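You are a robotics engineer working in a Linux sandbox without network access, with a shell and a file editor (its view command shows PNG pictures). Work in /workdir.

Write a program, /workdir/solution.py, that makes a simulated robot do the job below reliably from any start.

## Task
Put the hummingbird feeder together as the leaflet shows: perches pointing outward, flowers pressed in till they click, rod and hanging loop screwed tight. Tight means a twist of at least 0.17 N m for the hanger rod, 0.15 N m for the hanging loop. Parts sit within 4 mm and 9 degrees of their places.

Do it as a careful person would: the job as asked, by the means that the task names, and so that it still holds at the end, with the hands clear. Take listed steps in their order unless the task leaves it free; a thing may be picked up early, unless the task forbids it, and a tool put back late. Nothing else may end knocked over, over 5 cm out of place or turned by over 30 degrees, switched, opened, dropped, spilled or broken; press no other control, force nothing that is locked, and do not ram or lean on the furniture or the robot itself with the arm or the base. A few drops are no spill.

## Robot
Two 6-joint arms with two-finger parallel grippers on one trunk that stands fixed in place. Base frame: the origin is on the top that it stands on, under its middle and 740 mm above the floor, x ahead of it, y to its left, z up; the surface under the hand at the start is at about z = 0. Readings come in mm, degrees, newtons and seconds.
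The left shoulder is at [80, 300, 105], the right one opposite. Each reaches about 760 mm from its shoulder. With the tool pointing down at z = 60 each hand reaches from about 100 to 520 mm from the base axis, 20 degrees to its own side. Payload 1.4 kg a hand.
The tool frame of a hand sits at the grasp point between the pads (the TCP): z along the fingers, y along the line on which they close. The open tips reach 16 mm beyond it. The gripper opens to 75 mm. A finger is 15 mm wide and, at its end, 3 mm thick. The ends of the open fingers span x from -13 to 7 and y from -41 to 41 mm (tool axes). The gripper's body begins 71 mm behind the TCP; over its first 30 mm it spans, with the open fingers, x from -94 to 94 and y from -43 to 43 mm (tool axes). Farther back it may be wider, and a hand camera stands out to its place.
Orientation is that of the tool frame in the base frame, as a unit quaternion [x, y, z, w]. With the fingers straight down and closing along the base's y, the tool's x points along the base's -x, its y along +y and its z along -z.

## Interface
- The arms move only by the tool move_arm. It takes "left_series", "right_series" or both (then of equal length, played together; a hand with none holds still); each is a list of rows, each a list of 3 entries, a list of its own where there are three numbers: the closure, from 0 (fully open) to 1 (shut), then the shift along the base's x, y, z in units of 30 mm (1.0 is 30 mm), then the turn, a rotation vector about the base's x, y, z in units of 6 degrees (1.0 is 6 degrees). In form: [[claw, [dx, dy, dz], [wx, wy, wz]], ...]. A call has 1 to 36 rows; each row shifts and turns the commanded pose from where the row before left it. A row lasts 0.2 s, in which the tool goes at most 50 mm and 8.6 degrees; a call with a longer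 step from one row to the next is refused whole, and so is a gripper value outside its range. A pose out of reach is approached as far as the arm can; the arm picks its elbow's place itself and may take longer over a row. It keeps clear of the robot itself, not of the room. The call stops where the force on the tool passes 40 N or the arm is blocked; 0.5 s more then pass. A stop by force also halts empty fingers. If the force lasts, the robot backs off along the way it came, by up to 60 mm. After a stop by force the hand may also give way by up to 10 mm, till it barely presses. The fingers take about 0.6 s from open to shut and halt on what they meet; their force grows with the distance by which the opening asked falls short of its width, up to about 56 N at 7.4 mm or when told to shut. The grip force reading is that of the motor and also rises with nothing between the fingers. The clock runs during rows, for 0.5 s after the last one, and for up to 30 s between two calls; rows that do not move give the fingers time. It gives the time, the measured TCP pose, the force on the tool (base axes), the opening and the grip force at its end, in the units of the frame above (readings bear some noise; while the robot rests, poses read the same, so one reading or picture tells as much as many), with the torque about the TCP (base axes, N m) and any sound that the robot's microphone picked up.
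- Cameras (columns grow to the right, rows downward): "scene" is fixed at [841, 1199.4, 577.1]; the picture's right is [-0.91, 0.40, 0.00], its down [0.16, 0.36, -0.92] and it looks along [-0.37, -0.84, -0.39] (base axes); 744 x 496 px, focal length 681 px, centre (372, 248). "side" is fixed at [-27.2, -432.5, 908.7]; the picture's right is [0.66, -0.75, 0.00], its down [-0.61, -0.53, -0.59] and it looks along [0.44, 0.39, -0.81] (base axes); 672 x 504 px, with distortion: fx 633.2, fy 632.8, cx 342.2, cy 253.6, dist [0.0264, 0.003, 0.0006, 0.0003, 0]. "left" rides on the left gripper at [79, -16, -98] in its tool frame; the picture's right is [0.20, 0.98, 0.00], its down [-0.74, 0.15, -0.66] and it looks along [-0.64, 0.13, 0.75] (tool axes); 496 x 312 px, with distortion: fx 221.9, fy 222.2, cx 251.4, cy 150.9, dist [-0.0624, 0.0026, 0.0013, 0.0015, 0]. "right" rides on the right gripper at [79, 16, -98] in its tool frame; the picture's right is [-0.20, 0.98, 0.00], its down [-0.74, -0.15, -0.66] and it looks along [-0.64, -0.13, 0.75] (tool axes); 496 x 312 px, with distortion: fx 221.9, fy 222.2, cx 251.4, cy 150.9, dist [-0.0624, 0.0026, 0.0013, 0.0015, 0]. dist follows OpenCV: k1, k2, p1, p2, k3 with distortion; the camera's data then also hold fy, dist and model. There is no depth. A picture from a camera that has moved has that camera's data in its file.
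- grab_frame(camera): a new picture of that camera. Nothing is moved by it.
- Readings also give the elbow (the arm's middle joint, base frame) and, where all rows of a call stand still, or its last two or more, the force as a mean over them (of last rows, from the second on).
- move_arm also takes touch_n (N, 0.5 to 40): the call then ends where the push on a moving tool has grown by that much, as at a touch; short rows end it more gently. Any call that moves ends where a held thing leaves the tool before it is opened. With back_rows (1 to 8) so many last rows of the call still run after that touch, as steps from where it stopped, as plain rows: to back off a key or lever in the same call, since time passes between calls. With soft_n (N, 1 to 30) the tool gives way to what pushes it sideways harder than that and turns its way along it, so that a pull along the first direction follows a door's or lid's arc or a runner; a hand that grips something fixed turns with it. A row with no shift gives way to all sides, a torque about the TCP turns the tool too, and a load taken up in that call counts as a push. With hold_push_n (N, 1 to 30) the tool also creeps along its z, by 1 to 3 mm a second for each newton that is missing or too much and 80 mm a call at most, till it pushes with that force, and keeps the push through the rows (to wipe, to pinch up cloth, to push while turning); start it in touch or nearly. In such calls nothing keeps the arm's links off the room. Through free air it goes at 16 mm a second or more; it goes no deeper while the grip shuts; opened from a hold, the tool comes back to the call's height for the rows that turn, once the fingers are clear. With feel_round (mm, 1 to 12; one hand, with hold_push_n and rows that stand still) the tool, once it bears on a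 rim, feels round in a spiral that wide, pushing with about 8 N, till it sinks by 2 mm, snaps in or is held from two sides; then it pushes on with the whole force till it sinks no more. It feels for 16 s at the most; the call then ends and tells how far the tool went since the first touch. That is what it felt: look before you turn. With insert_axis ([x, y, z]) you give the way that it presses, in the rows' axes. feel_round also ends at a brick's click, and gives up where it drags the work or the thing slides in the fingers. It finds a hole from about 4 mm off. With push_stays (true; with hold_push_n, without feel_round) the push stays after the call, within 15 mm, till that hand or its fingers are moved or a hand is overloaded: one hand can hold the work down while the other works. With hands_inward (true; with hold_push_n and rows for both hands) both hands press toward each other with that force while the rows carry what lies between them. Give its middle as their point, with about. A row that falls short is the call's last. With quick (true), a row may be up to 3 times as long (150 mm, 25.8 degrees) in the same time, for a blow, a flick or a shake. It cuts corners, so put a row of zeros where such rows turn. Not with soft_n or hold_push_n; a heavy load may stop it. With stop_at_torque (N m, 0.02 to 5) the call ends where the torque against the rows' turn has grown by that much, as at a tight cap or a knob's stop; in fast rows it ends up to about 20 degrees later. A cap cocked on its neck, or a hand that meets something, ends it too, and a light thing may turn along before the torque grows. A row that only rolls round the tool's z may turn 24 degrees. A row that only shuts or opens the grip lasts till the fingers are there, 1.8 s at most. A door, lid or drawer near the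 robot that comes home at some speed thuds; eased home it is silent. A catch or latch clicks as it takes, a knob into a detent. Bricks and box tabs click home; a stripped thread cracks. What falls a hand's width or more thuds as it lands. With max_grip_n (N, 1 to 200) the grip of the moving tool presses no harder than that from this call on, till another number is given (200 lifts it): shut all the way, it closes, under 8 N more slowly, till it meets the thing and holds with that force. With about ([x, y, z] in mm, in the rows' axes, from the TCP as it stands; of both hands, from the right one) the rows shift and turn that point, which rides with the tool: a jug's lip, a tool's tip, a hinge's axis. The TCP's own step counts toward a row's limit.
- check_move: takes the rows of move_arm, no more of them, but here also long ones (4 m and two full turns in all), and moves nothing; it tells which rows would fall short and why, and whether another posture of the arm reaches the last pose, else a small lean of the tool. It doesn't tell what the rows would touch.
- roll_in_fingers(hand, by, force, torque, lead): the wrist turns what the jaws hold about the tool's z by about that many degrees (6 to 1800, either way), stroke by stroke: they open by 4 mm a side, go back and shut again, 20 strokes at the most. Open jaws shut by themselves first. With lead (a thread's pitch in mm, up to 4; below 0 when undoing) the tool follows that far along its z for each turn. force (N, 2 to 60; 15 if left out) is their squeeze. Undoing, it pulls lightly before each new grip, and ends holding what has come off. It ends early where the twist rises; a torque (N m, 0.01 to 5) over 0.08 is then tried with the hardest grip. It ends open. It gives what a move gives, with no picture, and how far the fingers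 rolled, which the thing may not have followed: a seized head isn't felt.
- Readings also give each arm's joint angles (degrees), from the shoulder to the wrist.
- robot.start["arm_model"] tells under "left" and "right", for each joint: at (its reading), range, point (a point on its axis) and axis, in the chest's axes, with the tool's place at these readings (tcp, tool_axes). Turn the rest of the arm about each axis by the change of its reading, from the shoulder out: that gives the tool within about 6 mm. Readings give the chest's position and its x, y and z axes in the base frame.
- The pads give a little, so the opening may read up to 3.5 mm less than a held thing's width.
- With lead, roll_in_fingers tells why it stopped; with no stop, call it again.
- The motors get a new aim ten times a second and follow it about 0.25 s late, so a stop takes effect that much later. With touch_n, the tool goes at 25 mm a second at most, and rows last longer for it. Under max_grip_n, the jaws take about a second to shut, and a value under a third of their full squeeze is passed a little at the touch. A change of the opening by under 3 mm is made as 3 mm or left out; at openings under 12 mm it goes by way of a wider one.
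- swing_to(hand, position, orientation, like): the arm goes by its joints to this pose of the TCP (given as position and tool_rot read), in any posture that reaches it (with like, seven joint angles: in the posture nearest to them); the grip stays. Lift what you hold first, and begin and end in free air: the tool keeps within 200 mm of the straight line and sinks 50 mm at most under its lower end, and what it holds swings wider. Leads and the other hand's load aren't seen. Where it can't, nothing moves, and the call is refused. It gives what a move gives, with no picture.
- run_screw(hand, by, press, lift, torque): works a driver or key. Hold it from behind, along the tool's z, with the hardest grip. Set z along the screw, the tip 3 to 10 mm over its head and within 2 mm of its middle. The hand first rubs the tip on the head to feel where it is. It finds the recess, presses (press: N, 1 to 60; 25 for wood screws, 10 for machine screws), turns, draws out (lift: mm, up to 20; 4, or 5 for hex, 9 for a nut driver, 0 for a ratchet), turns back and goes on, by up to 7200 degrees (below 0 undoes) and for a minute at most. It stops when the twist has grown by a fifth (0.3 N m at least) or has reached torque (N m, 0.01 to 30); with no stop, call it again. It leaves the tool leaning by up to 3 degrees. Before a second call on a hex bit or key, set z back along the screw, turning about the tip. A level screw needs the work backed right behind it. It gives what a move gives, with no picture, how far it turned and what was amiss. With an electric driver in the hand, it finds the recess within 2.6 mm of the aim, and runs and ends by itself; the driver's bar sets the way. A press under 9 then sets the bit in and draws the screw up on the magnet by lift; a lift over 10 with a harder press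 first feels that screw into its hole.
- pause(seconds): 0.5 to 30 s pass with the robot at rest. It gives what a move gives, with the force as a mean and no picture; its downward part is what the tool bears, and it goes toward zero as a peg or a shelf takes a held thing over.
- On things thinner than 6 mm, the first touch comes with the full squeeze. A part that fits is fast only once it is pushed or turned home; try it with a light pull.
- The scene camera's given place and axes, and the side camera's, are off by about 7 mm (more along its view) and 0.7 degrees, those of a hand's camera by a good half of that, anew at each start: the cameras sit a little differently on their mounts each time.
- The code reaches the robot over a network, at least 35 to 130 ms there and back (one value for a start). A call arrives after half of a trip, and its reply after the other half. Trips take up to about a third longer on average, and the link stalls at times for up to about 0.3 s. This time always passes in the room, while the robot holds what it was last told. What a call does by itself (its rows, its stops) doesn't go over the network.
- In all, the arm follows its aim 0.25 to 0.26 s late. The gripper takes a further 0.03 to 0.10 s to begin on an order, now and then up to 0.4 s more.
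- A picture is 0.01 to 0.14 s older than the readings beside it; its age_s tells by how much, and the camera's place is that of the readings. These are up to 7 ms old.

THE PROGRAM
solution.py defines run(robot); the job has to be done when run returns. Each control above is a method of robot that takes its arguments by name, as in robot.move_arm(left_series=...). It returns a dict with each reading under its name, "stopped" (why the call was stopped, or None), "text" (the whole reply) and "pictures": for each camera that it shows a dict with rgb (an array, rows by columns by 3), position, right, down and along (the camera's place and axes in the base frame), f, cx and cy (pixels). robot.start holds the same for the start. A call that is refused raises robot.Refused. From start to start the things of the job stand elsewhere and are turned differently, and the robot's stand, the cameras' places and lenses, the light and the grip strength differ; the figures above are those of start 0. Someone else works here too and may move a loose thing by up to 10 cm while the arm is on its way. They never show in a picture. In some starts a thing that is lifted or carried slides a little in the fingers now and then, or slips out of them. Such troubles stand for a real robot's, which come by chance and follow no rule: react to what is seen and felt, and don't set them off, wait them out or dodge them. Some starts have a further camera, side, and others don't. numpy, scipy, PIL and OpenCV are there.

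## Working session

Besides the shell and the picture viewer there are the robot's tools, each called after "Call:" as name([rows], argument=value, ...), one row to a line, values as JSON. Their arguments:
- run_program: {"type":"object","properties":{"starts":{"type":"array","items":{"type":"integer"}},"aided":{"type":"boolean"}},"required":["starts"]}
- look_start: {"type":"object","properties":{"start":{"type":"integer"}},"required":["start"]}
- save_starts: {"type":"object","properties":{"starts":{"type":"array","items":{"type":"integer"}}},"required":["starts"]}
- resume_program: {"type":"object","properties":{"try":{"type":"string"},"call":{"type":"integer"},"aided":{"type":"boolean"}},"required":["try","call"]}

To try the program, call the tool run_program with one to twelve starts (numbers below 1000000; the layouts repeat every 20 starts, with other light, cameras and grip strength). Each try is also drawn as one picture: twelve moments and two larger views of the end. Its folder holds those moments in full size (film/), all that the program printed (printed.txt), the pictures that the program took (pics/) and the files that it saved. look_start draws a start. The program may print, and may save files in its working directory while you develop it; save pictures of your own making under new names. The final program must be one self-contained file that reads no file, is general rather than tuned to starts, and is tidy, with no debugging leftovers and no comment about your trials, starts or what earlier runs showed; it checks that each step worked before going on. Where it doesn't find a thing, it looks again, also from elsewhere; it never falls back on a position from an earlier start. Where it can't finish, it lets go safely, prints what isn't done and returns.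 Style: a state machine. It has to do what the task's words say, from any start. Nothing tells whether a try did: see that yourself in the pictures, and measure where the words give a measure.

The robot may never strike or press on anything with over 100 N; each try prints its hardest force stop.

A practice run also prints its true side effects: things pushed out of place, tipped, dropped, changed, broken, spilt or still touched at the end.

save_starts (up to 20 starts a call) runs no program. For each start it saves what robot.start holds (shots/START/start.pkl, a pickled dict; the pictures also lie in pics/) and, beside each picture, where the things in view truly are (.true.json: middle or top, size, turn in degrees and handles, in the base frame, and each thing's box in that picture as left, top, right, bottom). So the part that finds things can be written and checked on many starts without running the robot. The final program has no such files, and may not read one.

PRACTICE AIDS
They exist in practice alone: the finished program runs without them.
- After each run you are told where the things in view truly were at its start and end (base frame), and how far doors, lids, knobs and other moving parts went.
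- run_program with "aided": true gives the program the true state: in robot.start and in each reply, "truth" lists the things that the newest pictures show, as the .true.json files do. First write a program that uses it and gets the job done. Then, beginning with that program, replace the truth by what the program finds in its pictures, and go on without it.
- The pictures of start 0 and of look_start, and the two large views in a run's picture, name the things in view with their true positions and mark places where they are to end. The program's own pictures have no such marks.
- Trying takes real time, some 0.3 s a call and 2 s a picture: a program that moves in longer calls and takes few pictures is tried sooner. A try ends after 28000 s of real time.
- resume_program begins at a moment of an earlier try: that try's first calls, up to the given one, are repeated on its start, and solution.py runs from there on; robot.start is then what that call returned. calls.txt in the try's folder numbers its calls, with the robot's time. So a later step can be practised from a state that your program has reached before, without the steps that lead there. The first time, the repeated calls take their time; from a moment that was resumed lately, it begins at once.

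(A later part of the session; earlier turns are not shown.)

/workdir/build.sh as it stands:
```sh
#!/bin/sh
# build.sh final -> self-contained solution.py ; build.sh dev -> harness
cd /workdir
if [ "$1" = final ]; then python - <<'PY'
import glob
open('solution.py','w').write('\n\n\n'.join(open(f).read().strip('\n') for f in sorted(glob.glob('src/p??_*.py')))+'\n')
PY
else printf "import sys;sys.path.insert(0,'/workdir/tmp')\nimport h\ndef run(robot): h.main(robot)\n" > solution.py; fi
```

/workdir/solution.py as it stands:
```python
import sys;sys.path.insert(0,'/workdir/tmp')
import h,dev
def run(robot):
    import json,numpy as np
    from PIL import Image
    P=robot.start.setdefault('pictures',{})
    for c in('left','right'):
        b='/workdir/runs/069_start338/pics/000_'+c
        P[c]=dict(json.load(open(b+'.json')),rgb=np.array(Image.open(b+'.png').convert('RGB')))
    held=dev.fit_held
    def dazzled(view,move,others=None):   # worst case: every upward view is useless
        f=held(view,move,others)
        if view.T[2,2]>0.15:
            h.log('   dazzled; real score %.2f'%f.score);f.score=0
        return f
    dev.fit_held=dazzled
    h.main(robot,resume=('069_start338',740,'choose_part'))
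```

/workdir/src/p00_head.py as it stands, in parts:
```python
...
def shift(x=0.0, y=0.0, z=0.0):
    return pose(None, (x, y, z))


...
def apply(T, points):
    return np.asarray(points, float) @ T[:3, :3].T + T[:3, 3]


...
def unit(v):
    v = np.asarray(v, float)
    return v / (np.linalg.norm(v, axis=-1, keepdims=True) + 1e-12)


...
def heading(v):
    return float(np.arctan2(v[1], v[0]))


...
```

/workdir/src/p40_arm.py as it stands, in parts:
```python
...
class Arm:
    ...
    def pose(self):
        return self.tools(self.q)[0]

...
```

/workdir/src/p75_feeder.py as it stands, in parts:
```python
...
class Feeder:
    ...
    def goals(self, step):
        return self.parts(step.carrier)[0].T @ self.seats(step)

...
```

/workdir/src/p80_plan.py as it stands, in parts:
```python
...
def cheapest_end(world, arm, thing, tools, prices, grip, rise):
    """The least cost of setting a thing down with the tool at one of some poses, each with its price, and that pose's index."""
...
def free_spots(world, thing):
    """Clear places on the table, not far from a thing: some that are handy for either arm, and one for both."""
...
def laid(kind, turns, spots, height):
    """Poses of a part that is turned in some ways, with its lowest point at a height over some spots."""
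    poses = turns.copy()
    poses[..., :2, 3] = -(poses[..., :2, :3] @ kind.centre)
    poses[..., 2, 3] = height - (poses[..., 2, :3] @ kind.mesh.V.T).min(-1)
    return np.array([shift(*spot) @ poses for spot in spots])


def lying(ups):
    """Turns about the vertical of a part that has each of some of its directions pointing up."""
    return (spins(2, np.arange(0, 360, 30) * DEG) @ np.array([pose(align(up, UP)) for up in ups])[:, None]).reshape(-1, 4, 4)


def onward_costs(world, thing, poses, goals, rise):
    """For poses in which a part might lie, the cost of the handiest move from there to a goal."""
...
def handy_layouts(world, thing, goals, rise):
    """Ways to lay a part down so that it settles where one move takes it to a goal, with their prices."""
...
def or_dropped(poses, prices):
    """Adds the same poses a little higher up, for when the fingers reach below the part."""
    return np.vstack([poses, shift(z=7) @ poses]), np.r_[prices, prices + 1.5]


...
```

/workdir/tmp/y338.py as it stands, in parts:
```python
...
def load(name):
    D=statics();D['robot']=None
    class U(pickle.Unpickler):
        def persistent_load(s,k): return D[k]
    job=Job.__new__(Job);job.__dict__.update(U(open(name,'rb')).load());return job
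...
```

Call:
resume_program(try="069_start338", call=740, aided=true)

```text
start 338: the program ran to its end; ended at 1891 s after 148 calls; force stops 0; side effects: none; picture: runs/096_start338/film.png
truly, at the start (base frame, mm): feeder basin middle [381.0, -61.0, 34.0], turned -13.0 degrees; feeder cover middle [232.0, -403.0, 10.0], turned 19.0 degrees; bird perch middle [205.0, 286.0, 6.0], turned -45.0 degrees; bird perch middle [496.0, 338.0, 6.0], turned -138.0 degrees; bird perch middle [412.0, 350.0, 6.0], turned -39.0 degrees; bird perch middle [565.0, 201.0, 6.0], turned 44.0 degrees; ant moat middle [329.0, -227.0, 10.0], turned -139.0 degrees; feeding flower middle [297.0, 185.0, 11.0], turned 80.0 degrees; feeding flower middle [465.0, 268.0, 11.0], turned -76.0 degrees; feeding flower middle [281.0, 94.0, 11.0], turned -1.0 degrees; feeding flower middle [490.0, 113.0, 11.0], turned 47.0 degrees; hanger rod middle [470.0, -310.0, 66.0], turned -90.0 degrees; hanging loop middle [556.0, -391.0, 8.0], turned 50.0 degrees; leaflet middle [609.0, -86.0, 133.0], turned -89.0 degrees
truly, at the end (base frame, mm): feeder basin middle [241.0, -33.0, 34.0], turned 15.0 degrees; feeder cover middle [241.0, -33.0, 44.0], turned 105.0 degrees; bird perch middle [338.0, -7.0, 24.0], turned 15.0 degrees; bird perch middle [144.0, -59.0, 24.0], turned -165.0 degrees; bird perch middle [266.0, -130.0, 24.0], turned -75.0 degrees; bird perch middle [214.0, 64.0, 24.0], turned 105.0 degrees; ant moat middle [241.0, -33.0, 139.0], turned -72.0 degrees; feeding flower middle [228.0, 16.0, 40.0], turned 71.0 degrees; feeding flower middle [289.0, -20.0, 40.0], turned -87.0 degrees; feeding flower middle [193.0, -46.0, 40.0], turned 1.0 degrees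; feeding flower middle [254.0, -81.0, 40.0], turned 75.0 degrees; hanger rod middle [241.0, -33.0, 107.0], turned -61.0 degrees; hanging loop middle [241.0, -33.0, 174.0], turned 11.0 degrees
loop 1 is on
loop is tight, at about 0.41 N m
the feeder is together
```

```bash
cd /workdir && grep -n -v -E "fit |swing|^screw|grip " runs/096_start338/log.txt | head -60 | cut -c1-150; ./build.sh final && cp solution.py tmp/solution_097.py && diff tmp/solution_090.py solution.py; python -m py_compile solution.py
```

```text
1:begin call 740 t 0
2:choose_part call 740 t 0
3:  plan loop [249. 165.   7.] [-0.02  0.97 -0.22] left mount w 19.7 cost 18.5 tilts 27 74 to [240. -32. 154.]
4:approach call 740 t 0
7:grasp call 744 t 1568
9:   line err [0.1 0.8 3.7] F [0.3 0.7 0.9] 
11:   line err [1.9 0.6 4.7] F [0.2 0.4 1.4] 
12:   nod to 11.1 at 14.1 F [-2.2  0.2  0. ] 
14:   line err [1.2 0.8 3. ] F [ 0.3  0.3 -2.1] 
16:line_up call 752 t 1580
24:   dazzled; real score 0.52
25:   rel [ 3.1 -2.8 21.9] [ 0.9 -0.5 -3.4] miss [ 4.4 -2. ]
33:   dazzled; real score 0.53
36:   cross [ 1.5 -1.5  0.3] sights [ 0.8 -0.6  0.3] [ 0.3  0.6 -0.7]
37:   rel [ 3.3 -1.  21.2] [ 0.8 -0.7 -4.5] miss [ 3.2 -0.6]
38:enter call 757 t 1595
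39:   hover miss [-0.4  0. ] n 762  h 10.2
47:   dazzled; real score 0.60
50:   cross [-1.9  1.4 -0.7] sights [ 0.8 -0.5  0.3] [ 0.3  0.6 -0.8]
51:   rel [-1.   0.8 10.7] [-2.6 -0.8  0.9] miss [-1.  -0.9]
52:   hover miss [-0.2  0. ] n 769  h 10.6
60:   dazzled; real score 0.60
63:   cross [-1.   0.8 -0.3] sights [ 0.8 -0.5  0.3] [ 0.3  0.6 -0.8]
64:   rel [ 0.3  0.6 10.5] [-0.5  0.3  1.1] miss [-0.  0.]
65:   nod to 154.1 at 161.1 F [-0.6  1.5  2.2]  h 8.2
73:   dazzled; real score 0.61
76:   cross [-1.2  1.1 -0.1] sights [ 0.8 -0.5  0.3] [ 0.3  0.6 -0.8]
77:   rel [ 0.5 -2.8  8.5] [-0.8  0.1  2.3] miss [ 2.6 -1.8]
78:   line err [ 1.6  1.8 -3.6] F [-0.4 -0.1 -2.6]  h 14.7
79:enter call 775 t 1622
80:   hover miss [-0.4  0.2] n 780  h 11.2
88:   dazzled; real score 0.57
91:   cross [-1.5  1.2 -0.4] sights [ 0.8 -0.5  0.3] [ 0.3  0.6 -0.8]
92:   rel [-0.3  2.1 10.9] [-0.  -0.2  0.2] miss [-1.4  0.5]
93:   hover miss [ 0.1 -0.2] n 785  h 10.4
101:   dazzled; real score 0.52
104:   cross [-1.1  0.9 -0.3] sights [ 0.8 -0.5  0.3] [ 0.3  0.6 -0.8]
105:   rel [ 0.6  0.4 10.2] [-0.4  0.5  0.9] miss [0.3 0.2]
106:   nod to 154.4 at 161.2 F [-3.2  4.6  3. ]  h 8.0
114:   dazzled; real score 0.46
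117:   cross [-0.7  0.8 -0.1] sights [ 0.8 -0.5  0.3] [ 0.3  0.6 -0.8]
118:   rel [0.5 0.2 8.2] [-0.5 -0.1  1.6] miss [0.4 0.3]
119:   line err [ 0.4  2.2 -3.2] F [-0.4 -0.5 -2.4]  h 15.0
120:enter call 791 t 1645
121:   hover miss [0.1 0.4] n 793  h 13.0
129:   dazzled; real score 0.56
132:   cross [-2.8  1.8 -1.1] sights [ 0.8 -0.5  0.3] [ 0.3  0.6 -0.7]
133:   rel [ 1.4  0.2 13.9] [-0.3 -0.1  0.4] miss [ 1.4 -0. ]
134:   hover miss [-0.5 -0.4] n 801  h 10.7
142:   dazzled; real score 0.53
145:   cross [-1.4  0.9 -0.6] sights [ 0.8 -0.6  0.3] [ 0.3  0.6 -0.8]
146:   rel [-0.3  2.2 10. ] [-0.3  0.7  0.4] miss [-1.5  0.8]
147:   hover miss [ 0.1 -0.4] n 808  h 12.5
155:   dazzled; real score 0.57
158:   cross [-2.1  1.5 -0.8] sights [ 0.8 -0.6  0.3] [ 0.3  0.6 -0.8]
159:   rel [ 0.1  0.9 12.6] [-0.2  0.2  0. ] miss [-0.1 -0.2]
160:   nod to 153.7 at 156.0 F [-2.   3.   0.8]  h 3.5
161:push_home call 811 t 1677
162:   line err [ 0.2 -0.3  3.5] F [-2.8  2.5  3.5]  h 3.6
163:   press 3 F [-1.4 -0.4  2.9]  h 0.7
1869a1870
>         self.seen = False     # whether a picture has shown how the thing sits in the fingers
2029c2030
< PATIENCE, MOST_STATES = 12, 900   # setbacks in a row without a part gained; states in all
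---
> PATIENCE, MOST_STATES = 20, 900   # setbacks in a row without a part gained; states in all
2337a2339
>             self.move.seen = True
2387c2389,2391
<         """One picture tells both how the part is held and where its socket is, so the arm's own errors drop out."""
---
>         """One picture tells both how the part is held and where its socket is, so the arm's own errors drop out.
> 
>         A camera that looks up may be dazzled; the part is then taken to sit as it was last seen."""
2393c2397
<         if not self.sight_load(arm, view):
---
>         if not self.sight_load(arm, view) and not (self.move.seen and view.T[2, 2] > 0.15):
```

Call:
run_program(starts=[438,458,421,422,425,433], aided=false)

```text
start 438: the program ran to its end; ended at 2335 s after 1080 calls; force stops 0; side effects: none; picture: runs/097_start438/film.png
truly, at the start (base frame, mm): feeder basin middle [381.0, -61.0, 34.0], turned -13.0 degrees; feeder cover middle [232.0, -403.0, 10.0], turned 19.0 degrees; bird perch middle [205.0, 286.0, 6.0], turned -45.0 degrees; bird perch middle [496.0, 338.0, 6.0], turned -138.0 degrees; bird perch middle [412.0, 350.0, 6.0], turned -39.0 degrees; bird perch middle [565.0, 201.0, 6.0], turned 44.0 degrees; ant moat middle [329.0, -227.0, 10.0], turned -139.0 degrees; feeding flower middle [297.0, 185.0, 11.0], turned 80.0 degrees; feeding flower middle [465.0, 268.0, 11.0], turned -76.0 degrees; feeding flower middle [281.0, 94.0, 11.0], turned -1.0 degrees; feeding flower middle [490.0, 113.0, 11.0], turned 47.0 degrees; hanger rod middle [470.0, -310.0, 66.0], turned -90.0 degrees; hanging loop middle [556.0, -391.0, 8.0], turned 50.0 degrees; leaflet middle [609.0, -86.0, 133.0], turned -89.0 degrees
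truly, at the end (base frame, mm): feeder basin middle [239.0, -33.0, 34.0], turned 17.0 degrees; feeder cover middle [239.0, -33.0, 44.0], turned 17.0 degrees; bird perch middle [335.0, -4.0, 24.0], turned 17.0 degrees; bird perch middle [210.0, 63.0, 24.0], turned 107.0 degrees; bird perch middle [268.0, -129.0, 24.0], turned -73.0 degrees; bird perch middle [143.0, -62.0, 24.0], turned -163.0 degrees; ant moat middle [239.0, -32.0, 139.0], turned -144.0 degrees; feeding flower middle [224.0, 15.0, 40.0], turned 73.0 degrees; feeding flower middle [287.0, -19.0, 40.0], turned -86.0 degrees; feeding flower middle [191.0, -47.0, 40.0], turned 1.0 degrees; feeding flower middle [253.0, -81.0, 40.0], turned 130.0 degrees; hanger rod middle [239.0, -33.0, 107.0], turned -47.0 degrees; hanging loop middle [305.0, -188.0, 7.0], turned 52.0 degrees
line_up: the left arm was stopped: stopped in row 7 (left hand): the held thing left the tool; the commanded pose is now the measured one
perch 1 is on
perch 2 is on
perch 3 is on
perch 4 is on
approach: the cover is not as it was seen
line_up: the right arm was stopped: stopped in row 6 (right hand): the held thing left the tool; the commanded pose is now the measured one
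cover 1 is on
flower 1 is on
flower 2 is on
flower 3 is on
lay_down: the left arm was stopped: stopped in row 7 (left hand): the held thing left the tool; the commanded pose is now the measured one
line_up: the flower is not seen well in the fingers
flower 4 is on
rod 1 is on
rod is tight, at about 0.39 N m
moat 1 is on
loop 1 is on
take_thread: the feeder is not where it was
screw: the fingers missed the loop
screw: the fingers missed the loop
screw: the fingers missed the loop
take_thread: the feeder is not where it was
take_thread: the feeder is not where it was
screw: the fingers missed the loop
screw: the fingers missed the loop
take_thread: the feeder is not where it was
take_thread: the feeder is not where it was
screw: the fingers missed the loop
screw: the fingers missed the loop
screw: the fingers missed the loop
screw: the fingers missed the loop
take_thread: the feeder is not where it was
screw: the fingers missed the loop
screw: the fingers missed the loop
take_thread: the feeder is not where it was
screw: the fingers missed the loop
take_thread: the feeder is not where it was
screw: the fingers missed the loop
not done: loop

start 458: the program ran to its end; ended at 1919 s after 881 calls; force stops 0; side effects: none; picture: runs/097_start458/film.png
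truly, at the start (base frame, mm): feeder basin middle [381.0, -61.0, 34.0], turned -13.0 degrees; feeder cover middle [232.0, -403.0, 10.0], turned 19.0 degrees; bird perch middle [205.0, 286.0, 6.0], turned -45.0 degrees; bird perch middle [496.0, 338.0, 6.0], turned -138.0 degrees; bird perch middle [412.0, 350.0, 6.0], turned -39.0 degrees; bird perch middle [565.0, 201.0, 6.0], turned 44.0 degrees; ant moat middle [329.0, -227.0, 10.0], turned -139.0 degrees; feeding flower middle [297.0, 185.0, 11.0], turned 80.0 degrees; feeding flower middle [465.0, 268.0, 11.0], turned -76.0 degrees; feeding flower middle [281.0, 94.0, 11.0], turned -1.0 degrees; feeding flower middle [490.0, 113.0, 11.0], turned 47.0 degrees; hanger rod middle [470.0, -310.0, 66.0], turned -90.0 degrees; hanging loop middle [556.0, -391.0, 8.0], turned 50.0 degrees; leaflet middle [609.0, -86.0, 133.0], turned -89.0 degrees
truly, at the end (base frame, mm): feeder basin middle [240.0, -33.0, 34.0], turned 17.0 degrees; feeder cover middle [240.0, -33.0, 44.0], turned 106.0 degrees; bird perch middle [336.0, -4.0, 24.0], turned 17.0 degrees; bird perch middle [144.0, -62.0, 24.0], turned -163.0 degrees; bird perch middle [268.0, -129.0, 24.0], turned -73.0 degrees; bird perch middle [211.0, 63.0, 24.0], turned 107.0 degrees; ant moat middle [239.0, -33.0, 139.0], turned -160.0 degrees; feeding flower middle [226.0, 15.0, 40.0], turned 72.0 degrees; feeding flower middle [288.0, -19.0, 40.0], turned -87.0 degrees; feeding flower middle [192.0, -47.0, 40.0], turned 2.0 degrees; feeding flower middle [254.0, -81.0, 40.0], turned 89.0 degrees; hanger rod middle [240.0, -33.0, 107.0], turned -64.0 degrees; hanging loop middle [240.0, -33.0, 174.0], turned -72.0 degrees
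perch 1 is on
perch 2 is on
perch 3 is on
perch 4 is on
cover 1 is on
flower 1 is on
flower 2 is on
flower 3 is on
enter: the flower is not seen well in the fingers
flower 4 is on
rod 1 is on
rod is tight, at about 0.46 N m
moat 1 is on
loop 1 is on
loop is tight, at about 0.41 N m
the feeder is together

start 421: the program ran to its end; ended at 1647 s after 780 calls; force stops 0; side effects: none; picture: runs/097_start421/film.png
truly, at the start (base frame, mm): feeder basin middle [325.0, -72.0, 34.0], turned 67.0 degrees; feeder cover middle [203.0, -449.0, 10.0], turned -150.0 degrees; bird perch middle [228.0, 289.0, 6.0], turned -80.0 degrees; bird perch middle [274.0, 398.0, 6.0], turned 45.0 degrees; bird perch middle [522.0, 197.0, 6.0], turned 1.0 degrees; bird perch middle [163.0, 100.0, 6.0], turned -171.0 degrees; ant moat middle [451.0, -491.0, 10.0], turned 80.0 degrees; feeding flower middle [529.0, 104.0, 11.0], turned 122.0 degrees; feeding flower middle [305.0, 122.0, 10.0], turned 5.0 degrees; feeding flower middle [528.0, -77.0, 11.0], turned -158.0 degrees; feeding flower middle [433.0, 323.0, 10.0], turned 93.0 degrees; hanger rod middle [470.0, -310.0, 66.0], turned -90.0 degrees; hanging loop middle [235.0, -253.0, 8.0], turned -92.0 degrees; leaflet middle [666.0, -94.0, 133.0], turned -92.0 degrees
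truly, at the end (base frame, mm): feeder basin middle [250.0, -30.0, 34.0], turned 96.0 degrees; feeder cover middle [250.0, -30.0, 44.0], turned -85.0 degrees; bird perch middle [350.0, -19.0, 24.0], turned 6.0 degrees; bird perch middle [260.0, -129.0, 24.0], turned -84.0 degrees; bird perch middle [239.0, 70.0, 24.0], turned 96.0 degrees; bird perch middle [150.0, -41.0, 24.0], turned -174.0 degrees; ant moat middle [250.0, -29.0, 139.0], turned 170.0 degrees; feeding flower middle [299.0, -25.0, 40.0], turned 120.0 degrees; feeding flower middle [245.0, 20.0, 40.0], turned 62.0 degrees; feeding flower middle [254.0, -80.0, 40.0], turned -154.0 degrees; feeding flower middle [200.0, -35.0, 40.0], turned 17.0 degrees; hanger rod middle [250.0, -30.0, 107.0], turned -81.0 degrees; hanging loop middle [249.0, -30.0, 174.0], turned 175.0 degrees
perch 1 is on
perch 2 is on
perch 3 is on
perch 4 is on
cover 1 is on
flower 1 is on
flower 2 is on
flower 3 is on
flower 4 is on
rod 1 is on
rod is tight, at about 0.46 N m
moat 1 is on
loop 1 is on
loop is tight, at about 0.33 N m
the feeder is together

start 422: the program ran to its end; ended at 1904 s after 859 calls; force stops 0; side effects: none; picture: runs/097_start422/film.png
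truly, at the start (base frame, mm): feeder basin middle [208.0, -33.0, 34.0], turned 5.0 degrees; feeder cover middle [218.0, -325.0, 10.0], turned 163.0 degrees; bird perch middle [119.0, 124.0, 6.0], turned -77.0 degrees; bird perch middle [386.0, 364.0, 15.0], turned -78.0 degrees; bird perch middle [213.0, 309.0, 6.0], turned 79.0 degrees; bird perch middle [241.0, 408.0, 6.0], turned -162.0 degrees; ant moat middle [457.0, -468.0, 10.0], turned -112.0 degrees; feeding flower middle [459.0, 81.0, 11.0], turned -107.0 degrees; feeding flower middle [428.0, 306.0, 11.0], turned -18.0 degrees; feeding flower middle [424.0, -9.0, 11.0], turned -142.0 degrees; feeding flower middle [437.0, -87.0, 11.0], turned -159.0 degrees; hanger rod middle [420.0, -260.0, 66.0], turned -90.0 degrees; hanging loop middle [354.0, -272.0, 8.0], turned -83.0 degrees; leaflet middle [626.0, -65.0, 133.0], turned -88.0 degrees
truly, at the end (base frame, mm): feeder basin middle [192.0, 97.0, 34.0], turned -76.0 degrees; feeder cover middle [192.0, 98.0, 44.0], turned 105.0 degrees; bird perch middle [95.0, 72.0, 24.0], turned -166.0 degrees; bird perch middle [167.0, 194.0, 24.0], turned 104.0 degrees; bird perch middle [289.0, 122.0, 24.0], turned 14.0 degrees; bird perch middle [217.0, 0.0, 24.0], turned -76.0 degrees; ant moat middle [192.0, 98.0, 139.0], turned -42.0 degrees; feeding flower middle [204.0, 49.0, 40.0], turned 122.0 degrees; feeding flower middle [240.0, 110.0, 40.0], turned -164.0 degrees; feeding flower middle [143.0, 85.0, 40.0], turned 13.0 degrees; feeding flower middle [179.0, 146.0, 40.0], turned 95.0 degrees; hanger rod middle [192.0, 97.0, 107.0], turned 168.0 degrees; hanging loop middle [191.0, 97.0, 174.0], turned -156.0 degrees
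perch 1 is on
perch 2 is on
perch 3 is on
perch 4 is on
cover 1 is on
flower 1 is on
flower 2 is on
flower 3 is on
grasp: the fingers did not close on the flower as they should
flower 4 is on
rod 1 is on
screw: the right arm was stopped: right hand out of reach, approached as far as the arm can
take_thread: the feeder is not where it was
rod is tight, at about 0.41 N m
moat 1 is on
loop 1 is on
loop is tight, at about 0.40 N m
the feeder is together

start 425: the program ran to its end; ended at 2073 s after 1057 calls; force stops 0; side effects: none; picture: runs/097_start425/film.png
truly, at the start (base frame, mm): feeder basin middle [413.0, 41.0, 34.0], turned -87.0 degrees; feeder cover middle [196.0, -75.0, 10.0], turned 156.0 degrees; bird perch middle [173.0, 216.0, 6.0], turned -86.0 degrees; bird perch middle [487.0, 278.0, 6.0], turned 153.0 degrees; bird perch middle [255.0, 100.0, 6.0], turned 28.0 degrees; bird perch middle [304.0, 228.0, 15.0], turned 17.0 degrees; ant moat middle [429.0, -136.0, 10.0], turned -144.0 degrees; feeding flower middle [231.0, 169.0, 11.0], turned 93.0 degrees; feeding flower middle [434.0, 438.0, 11.0], turned 146.0 degrees; feeding flower middle [278.0, 337.0, 11.0], turned 141.0 degrees; feeding flower middle [275.0, 401.0, 11.0], turned 22.0 degrees; hanger rod middle [470.0, -210.0, 66.0], turned -90.0 degrees; hanging loop middle [402.0, -362.0, 8.0], turned 140.0 degrees; leaflet middle [668.0, 95.0, 133.0], turned -95.0 degrees
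truly, at the end (base frame, mm): feeder basin middle [329.0, 8.0, 34.0], turned -100.0 degrees; feeder cover middle [329.0, 8.0, 44.0], turned 170.0 degrees; bird perch middle [313.0, -91.0, 24.0], turned -100.0 degrees; bird perch middle [230.0, 25.0, 24.0], turned 170.0 degrees; bird perch middle [428.0, -9.0, 24.0], turned -10.0 degrees; bird perch middle [346.0, 107.0, 24.0], turned 80.0 degrees; ant moat middle [330.0, 8.0, 139.0], turned -156.0 degrees; feeding flower middle [320.0, -42.0, 40.0], turned 92.0 degrees; feeding flower middle [378.0, -1.0, 40.0], turned 89.0 degrees; feeding flower middle [279.0, 16.0, 40.0], turned 135.0 degrees; feeding flower middle [337.0, 57.0, 40.0], turned 20.0 degrees; hanger rod middle [329.0, 8.0, 107.0], turned -76.0 degrees; hanging loop middle [329.0, 8.0, 174.0], turned 55.0 degrees
line_up: the feeder is not where it was
grasp: the right arm was stopped: stopped in row 9 (right hand): the held thing left the tool; the commanded pose is now the measured one
perch 1 is on
perch 2 is on
perch 3 is on
perch 4 is on
cover 1 is on
flower 1 is on
flower 2 is on
flower 3 is on
flower 4 is on
rod 1 is on
rod is tight, at about 0.40 N m
moat 1 is on
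loop 1 is on
loop is tight, at about 0.42 N m
the feeder is together

start 433: the program ran to its end; ended at 1708 s after 771 calls; force stops 0; side effects: none; picture: runs/097_start433/film.png
truly, at the start (base frame, mm): feeder basin middle [355.0, -206.0, 34.0], turned -101.0 degrees; feeder cover middle [197.0, -427.0, 10.0], turned 100.0 degrees; bird perch middle [532.0, 156.0, 6.0], turned 4.0 degrees; bird perch middle [527.0, 30.0, 6.0], turned -54.0 degrees; bird perch middle [271.0, 34.0, 6.0], turned -21.0 degrees; bird perch middle [262.0, 134.0, 6.0], turned -54.0 degrees; ant moat middle [450.0, -551.0, 22.0], turned 25.0 degrees; feeding flower middle [347.0, -44.0, 11.0], turned 148.0 degrees; feeding flower middle [429.0, -58.0, 11.0], turned 8.0 degrees; feeding flower middle [388.0, 265.0, 11.0], turned -63.0 degrees; feeding flower middle [396.0, 232.0, 10.0], turned 6.0 degrees; hanger rod middle [470.0, -410.0, 66.0], turned -90.0 degrees; hanging loop middle [550.0, -475.0, 8.0], turned -171.0 degrees
truly, at the end (base frame, mm): feeder basin middle [206.0, -81.0, 34.0], turned -114.0 degrees; feeder cover middle [206.0, -80.0, 44.0], turned 66.0 degrees; bird perch middle [165.0, -172.0, 24.0], turned -114.0 degrees; bird perch middle [115.0, -40.0, 24.0], turned 156.0 degrees; bird perch middle [247.0, 11.0, 24.0], turned 66.0 degrees; bird perch middle [298.0, -122.0, 24.0], turned -24.0 degrees; ant moat middle [206.0, -82.0, 139.0], turned 67.0 degrees; feeding flower middle [160.0, -60.0, 40.0], turned 120.0 degrees; feeding flower middle [252.0, -100.0, 40.0], turned -24.0 degrees; feeding flower middle [226.0, -34.0, 40.0], turned -96.0 degrees; feeding flower middle [186.0, -126.0, 40.0], turned 143.0 degrees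; hanger rod middle [206.0, -81.0, 107.0], turned -77.0 degrees; hanging loop middle [206.0, -81.0, 174.0], turned 180.0 degrees
perch 1 is on
perch 2 is on
perch 3 is on
perch 4 is on
cover 1 is on
flower 1 is on
flower 2 is on
flower 3 is on
flower 4 is on
rod 1 is on
tighten: the right arm was stopped: right hand out of reach, approached as far as the arm can
rod is tight, at about 0.52 N m
grasp: the fingers did not close on the moat as they should
moat 1 is on
loop 1 is on
loop is tight, at about 0.43 N m
the feeder is together
```

```bash
cd /workdir
awk '$1>=790 && $1<=925' runs/097_start438/calls.txt | awk '{printf "%s:%d:%s ", $1,$2,substr($4,1,1)} END{print ""}'
cat > tmp/ypics.py <<'EOF'
import glob, os, sys
from PIL import Image, ImageDraw
run='/workdir/runs/'+sys.argv[1];a,b=map(int,sys.argv[2:4])
calls=[l.split() for l in open(run+'/calls.txt') if l[0].isdigit()]
grabs=[int(c[0]) for c in calls if c[3]=='grab_frame']
files=sorted(glob.glob(run+'/pics/*.png'), key=lambda f:int(os.path.basename(f).split('_')[0]))
files=[f for f in files if not os.path.basename(f).startswith('000')]
m=dict(zip(grabs,files));want=[c for c in grabs if a<=c<=b][-30:]
W=Image.new('RGB',(5*372,((len(want)+4)//5)*234))
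for i,c in enumerate(want):
    im=Image.open(m[c]).convert('RGB').resize((372,234),Image.LANCZOS)
    ImageDraw.Draw(im).text((4,4),f'{c} {os.path.basename(m[c])}',fill=(0,255,255))
    W.paste(im,(372*(i%5),234*(i//5)))
W.save('/workdir/tmp/o.png')
EOF
python tmp/ypics.py 097_start438 790 880
```

```text
790:1724:g 791:1729:m 792:1729:g 793:1737:m 794:1739:m 795:1739:g 796:1739:g 797:1742:m 798:1744:m 799:1746:m 800:1748:m 801:1748:g 802:1749:g 803:1750:m 804:1753:m 805:1755:m 806:1757:m 807:1758:m 808:1761:m 809:1761:g 810:1770:m 811:1773:m 812:1774:m 813:1780:m 814:1780:g 815:1782:m 816:1784:m 817:1784:g 818:1786:m 819:1788:m 820:1790:m 821:1792:m 822:1792:g 823:1797:m 824:1797:g 825:1800:m 826:1802:m 827:1804:m 828:1808:m 829:1809:m 830:1813:m 831:1814:m 832:1818:m 833:1818:g 834:1822:m 835:1822:g 836:1825:m 837:1825:g 838:1828:m 839:1831:m 840:1831:g 841:1833:m 842:1835:m 843:1835:g 844:1837:m 845:1839:m 846:1841:m 847:1841:g 848:1849:m 849:1851:m 850:1851:g 851:1853:m 852:1853:g 853:1858:m 854:1858:g 855:1859:g 856:1861:m 857:1863:m 858:1863:g 859:1863:g 860:1865:m 861:1867:m 862:1868:m 863:1868:g 864:1869:g 865:1870:m 866:1876:m 867:1880:m 868:1880:g 869:1885:m 870:1888:m 871:1896:m 872:1896:g 873:1898:m 874:1899:m 875:1901:m 876:1901:g 877:1907:m 878:1907:g 879:1912:m 880:1912:g 881:1914:m 882:1922:m 883:1924:m 884:1924:g 885:1926:m 886:1930:m 887:1932:m 888:1933:m 889:1935:m 890:1938:m 891:1939:m 892:1941:m 893:1941:g 894:1944:m 895:1947:m 896:1949:m 897:1951:m 898:1952:m 899:1955:m 900:1957:m 901:1958:m 902:1958:g 903:1961:m 904:1965:m 905:1966:m 906:1968:m 907:1969:m 908:1973:m 909:1974:m 910:1975:m 911:1975:g 912:1977:m 913:1979:m 914:1982:m 915:1982:g 916:1990:m 917:1992:m 918:1992:g 919:1995:m 920:1995:g 921:1997:m 922:2003:m 923:2003:g 924:2005:m 925:2007:m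 
```

View /workdir/tmp/o.png

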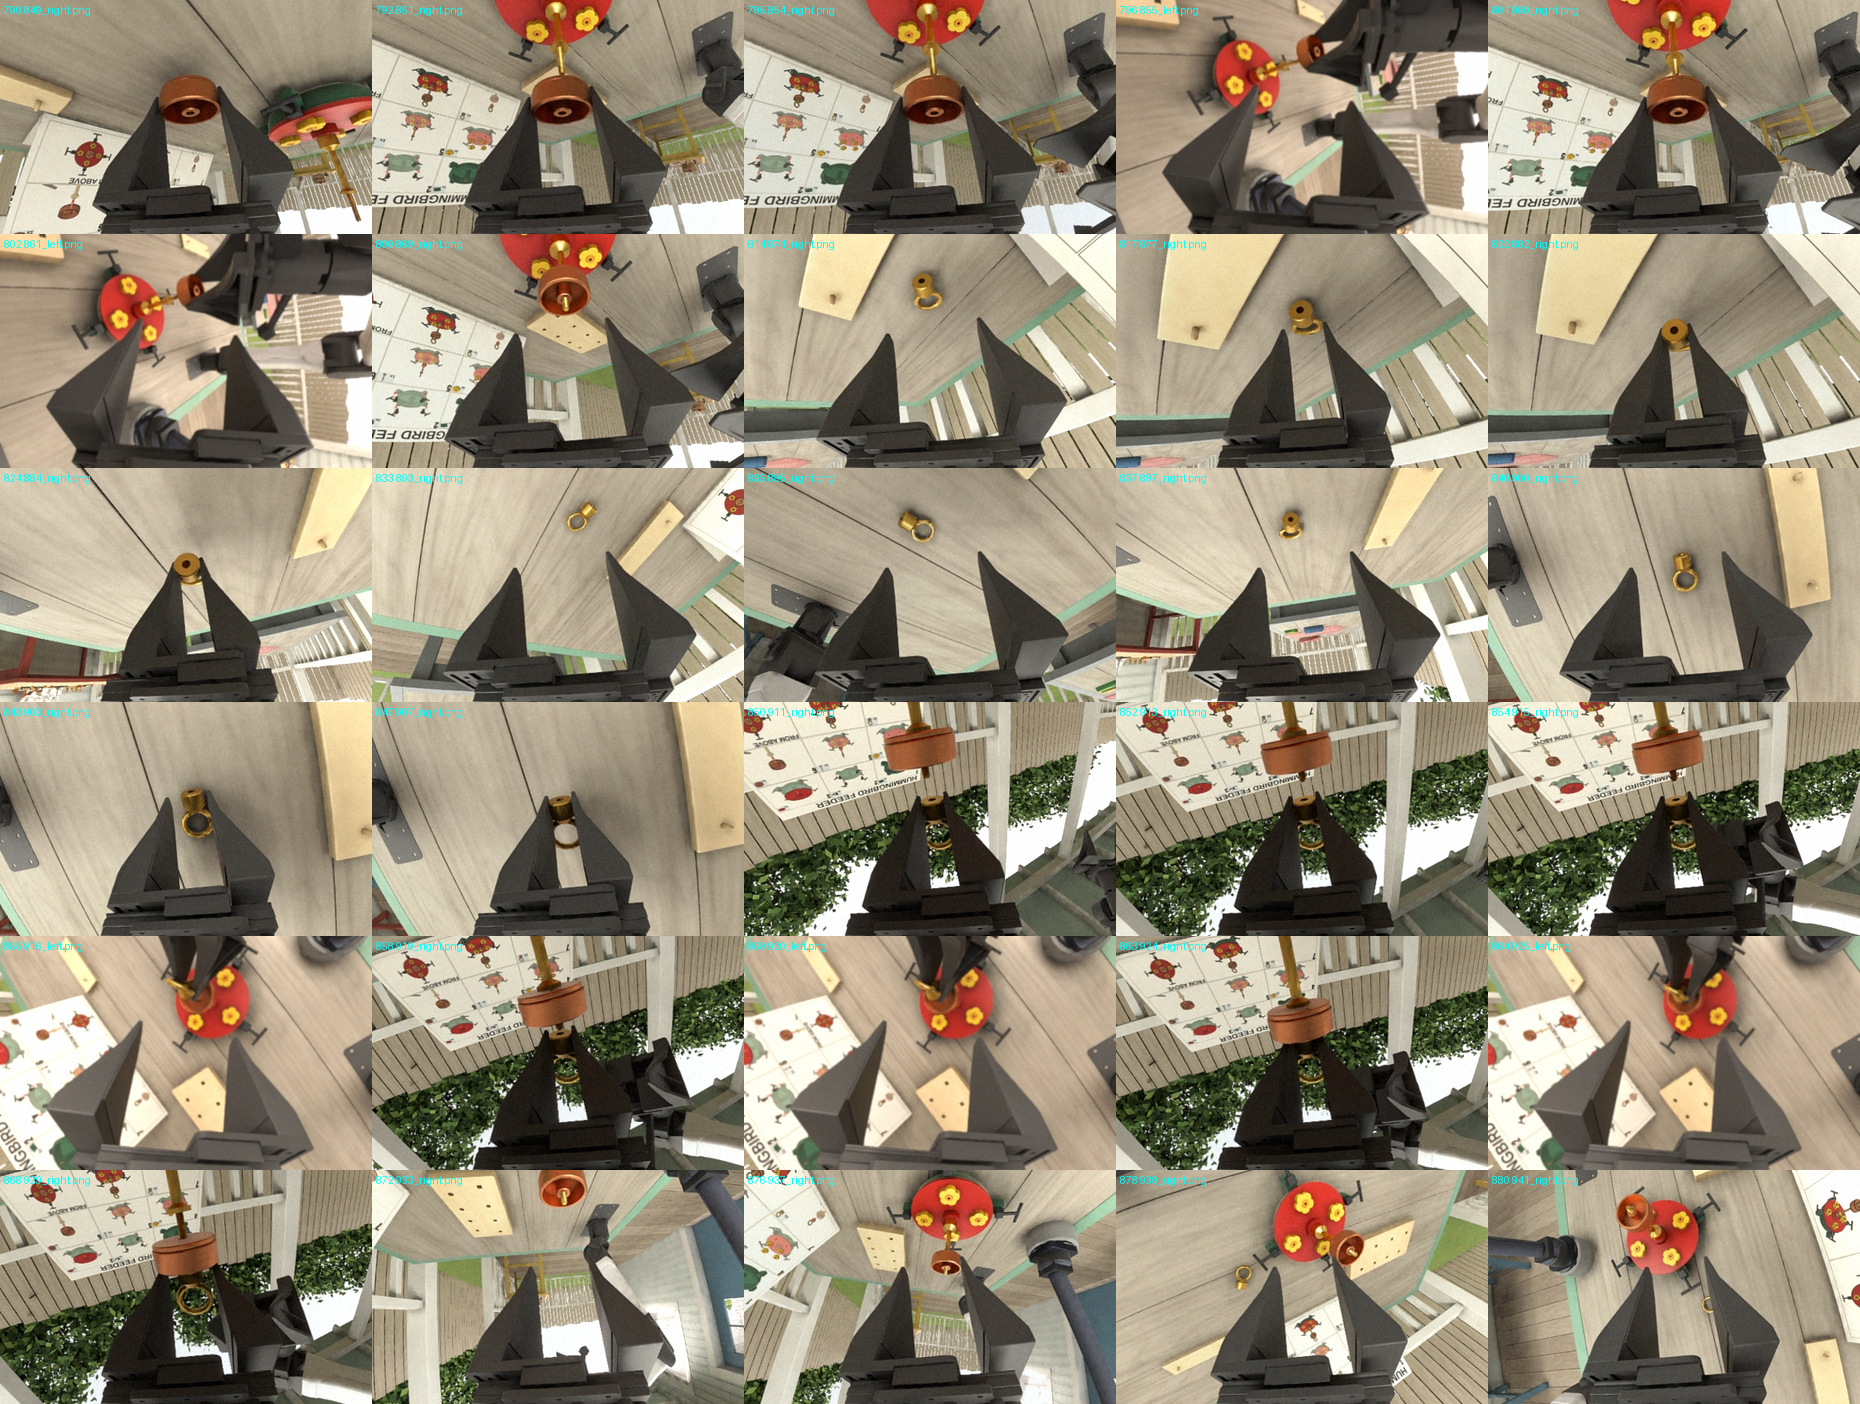

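```bash
cd /workdir && sed -n 1,25p src/p90_job.py; grep -n "def lose" -A32 src/p90_job.py; grep -n "def close_looks" -A14 src/p90_job.py; grep -n "class Mock" -A24 tmp/xlib.py; ls runs/096_start338/st | sort -n | tr '\n' ' '; cd tmp; cat > y338b.py <<'EOF'
from y338 import *
import dev
for f in ('069_start338/st/769_lay_down.pkl','069_start338/st/721_lay_down.pkl','074_start358/st/672_lay_down.pkl'):
    j=load('/workdir/runs/'+f);W=j.world;m=j.move;arm=m.arm;th=m.thing;goals=j.feeder.goals(j.step)
    print(f,arm.name,free_spots(W,th).tolist())
    for rest in((0.1,0.97,-0.2),(0,0.97,-0.26)):
        LOOP.rests=np.array([UP,unit(np.array(rest,float))])
        G,P=or_dropped(*handy_layouts(W,th,goals,15))
        c,k=cheapest_end(W,arm,th,G@inv(arm.hold),P,m.grip,LIFT)
        spot=apply(G[k],LOOP.centre);yaw=heading(G[k][:3,2])
        base=laid(LOOP,lying([unit(np.array((0,np.sign(G[k][2,1])*.97,-.225)))])[:1],[np.zeros(2)],0)[0][0]
        T=np.array([shift(spot[0]+d*np.cos(yaw),spot[1]+d*np.sin(yaw))@pose(rz(yaw-heading(base[:3,2])))@base for d in(-25,0,25)])
        print('  ',rest,'cost %.1f price %.1f'%(c,P[k]),spot.round(),'yaw %d'%(yaw/DEG),G[k][2,:3].round(2),'onward',onward_costs(W,th,T,goals,15).round(1))
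EOF
timeout 100 python y338b.py
```

```text
# ---------------------------------------------------------------- the job
WANTED = [(COVER, 1), (FLOWER, 4), (MOAT, 1), (ROD, 1), (LOOP, 1), (PERCH, 4)]   # the plainest colours first
WHOLE_TABLE = on_table(10, TABLE[10::10, 10::10]).reshape(-1, 3)
PATIENCE, MOST_STATES = 20, 900   # setbacks in a row without a part gained; states in all
AMPLE, TIGHT, BARELY_TIGHT = 0.4, 0.27, 0.19   # N m: the twist aimed at; what will do; what will do if the pads keep slipping
IDLE_TWIST = 0.06                              # what the motors' friction adds to the reading


class Job:
    """The state machine: each state does one step, checks it and returns the next state."""

    def __init__(self, robot):
        self.robot = robot
        self.arms = [Arm(robot, name) for name in SIDES]
        self.world = World(self.arms)
        self.world.things = [Thing(kind, np.eye(4)) for kind in (UNSEEN_PARTS, UNSEEN_ROD, UNSEEN_LEAFLET)]
        self.feeder = self.move = self.seat = self.stroke = self.lost = None
        self.views, self.leads = [], []   # views that still show how things lie; spots worth a closer look
        self.taps = []                    # by how much the part seemed too high whenever it met the rim of its socket
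        self.missed = None                # where a part was last given up for lost
        self.mute = 0                     # flowers that would not click, however they were pressed
        self.calibrated = self.sited = self.astray = self.watched = self.home = self.inspected = False
        self.rounds = self.searches = self.setbacks = self.tries = self.presses = self.turned = self.stalls = self.draws = 0

    def run(self):
171:    def lose(self, thing, spot):
172-        """Notes that a thing is not where it was taken to be, so that it is looked for round a spot."""
173-        self.views, self.leads, self.searches = [], [spot], 0
174-        if thing is self.feeder.basin:
175-            self.astray = True
176-        else:
177-            self.lost = thing
178-
179-    def stand_back(self):
180-        """Takes the hands away from a lost part. Unless it has fallen right into its seat, they keep out of where it may be."""
181-        thing = self.lost
182-        with contextlib.suppress(Trouble):
183-            for arm in self.arms:
184-                self.world.park(arm)
185-                arm.grip(WIDEST)
186-            if thing.place is not None:
187-                views = self.close_looks(thing.centre, 3, self.move.arm)
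188-                self.feeder.sight(views)
189-                found, off = self.sight_mounted(thing, views)
190-                if off < 1 and found.score > 0.55:
191-                    self.lost = None
192-                    return self.check_part
193-        self.world.things.remove(thing)
194-        self.world.things += [Thing(kind, np.eye(4)) for kind in [UNSEEN_PARTS] + [UNSEEN_ROD] * (thing.kind is ROD)]
195-        self.lost = None
196-        return self.decide
197-
198-    def sight_feeder(self, views, others=None, doubt=4.0):
199-        if not self.feeder.sight(views, others, doubt):
200-            self.lose(self.feeder.basin, self.feeder.basin.centre)
201-            raise Trouble("the feeder is not where it was")
202-
203-    def find_feeder_again(self):
92:    def close_looks(self, point, count, arm=None, near=190, far=270):
93-        """Views of a point from different sides."""
94-        self.rounds += 1
95-        arm = arm or min(self.arms, key=lambda arm: norm(point[:2] - arm.foot) + 1000 * bool(arm.load))
96-        self.world.park(self.world.other(arm))
97-        Q = vantages(self.world, arm, point, near, far, seed=self.rounds)
98-        Q = Q if len(Q) > 10 else vantages(self.world, arm, point, near, far + 200, 3000, seed=self.rounds)
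99-        return self.look_from(arm, handy(arm, Q, point, count) if len(Q) else [])
100-
101-    def begin(self):
102-        for arm in self.arms:
103-            arm.resync()
104-            arm.grip(WIDEST)
105-        return self.decide
106-
127:class Mock:
128-    """kinematic stand-in for planner tests"""
129-    class Refused(Exception): pass
130-    def __init__(s,n):
131-        s.start=pickle.load(open(f'/workdir/shots/{n}/start.pkl','rb'));s.r=dict(s.start);s.r['stopped']=None;s.r['clock']=0.
132-        s.T={h:pose(Rotation.from_quat(s.r[h+'_tool_rot']).as_matrix(),s.r[h+'_position']) for h in SIDES}
133-    def out(s):
134-        for h,T in s.T.items(): s.r[h+'_position']=T[:3,3].tolist();s.r[h+'_tool_rot']=Rotation.from_matrix(T[:3,:3]).as_quat().tolist()
135-        return dict(s.r)
136-    def swing_to(s,**k): return s.out()
137-    def grab_frame(s,camera): return s.out()
138-    def move_arm(s,left_series=(),right_series=(),**k):
139-        for h,rows in (('left',left_series),('right',right_series)):
140-            for g,d,w in rows:
141-                T=s.T[h];s.T[h]=pose(rotation(np.array(w)*6*DEG)@T[:3,:3],T[:3,3]+np.array(d)*30);s.r[h+'_grip_width']=75*(1-g);s.r['clock']+=.2
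142-        s.r['clock']+=.6;return s.out()
143-
144-def taps2(robot,arm,ref,place,touch,half=None,n=5,extra=None,name=None):
145-    for k in range(n):
146-        goal=moved(ref.T@place,[0,0,touch]);tip=arm.hold[:3,3]
147-        arm.hover(goal@inv(arm.hold),tip)
148-        rel=both(robot,arm,ref,place,'h%d'%k,half=half,extra=extra,name=name)
149-        arm.nod(tip,goal[2,3]-4.5)
150-        rel=both(robot,arm,ref,place,k,up=True,half=half,extra=extra,name=name)
151-        if rel[2,3]<touch-1.8: break
740_approach.pkl 740_choose_part.pkl 744_grasp.pkl 752_line_up.pkl 757_enter.pkl 775_enter.pkl 791_enter.pkl 811_push_home.pkl 818_check_part.pkl 819_take_thread.pkl 825_screw.pkl 830_screw.pkl 835_screw.pkl 840_screw.pkl 845_screw.pkl 850_screw.pkl 855_screw.pkl 858_take_thread.pkl 863_tighten.pkl 875_inspect.pkl 069_start338/st/769_lay_down.pkl left [[248.0, 168.0], [272.0, 376.0], [348.0, -232.0], [400.0, -156.0], [144.0, 48.0]]
   (0.1, 0.97, -0.2) cost 36.2 price 35.5 [272. 376.   9.] yaw -65 [ 0.1   0.97 -0.2 ] onward [17.7 17.7 18.4]
   (0, 0.97, -0.26) cost 36.1 price 35.3 [272. 376.  10.] yaw -90 [ 0.    0.97 -0.26] onward [17.6 17.6 17.6]
069_start338/st/721_lay_down.pkl right [[252.0, 164.0], [276.0, 376.0], [328.0, -376.0], [332.0, -284.0], [144.0, 52.0]]
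   (0.1, 0.97, -0.2) cost 38.2 price 37.2 [252. 164.   9.] yaw 54 [ 0.1   0.97 -0.2 ] onward [18.1 18.1 18.8]
   (0, 0.97, -0.26) cost 38.1 price 36.6 [252. 164.  10.] yaw 60 [ 0.    0.97 -0.26] onward [18.  18.1 18.4]
074_start358/st/672_lay_down.pkl right [[248.0, 168.0], [276.0, 376.0], [328.0, -376.0], [332.0, -284.0], [144.0, 48.0]]
   (0.1, 0.97, -0.2) cost 37.4 price 37.0 [ 328. -376.    9.] yaw -95 [ 0.1   0.97 -0.2 ] onward [18.4 18.5 18.6]
   (0, 0.97, -0.26) cost 37.3 price 37.0 [ 332. -284.   10.] yaw 90 [ 0.    0.97 -0.26] onward [18.4 18.4 18.5]
```

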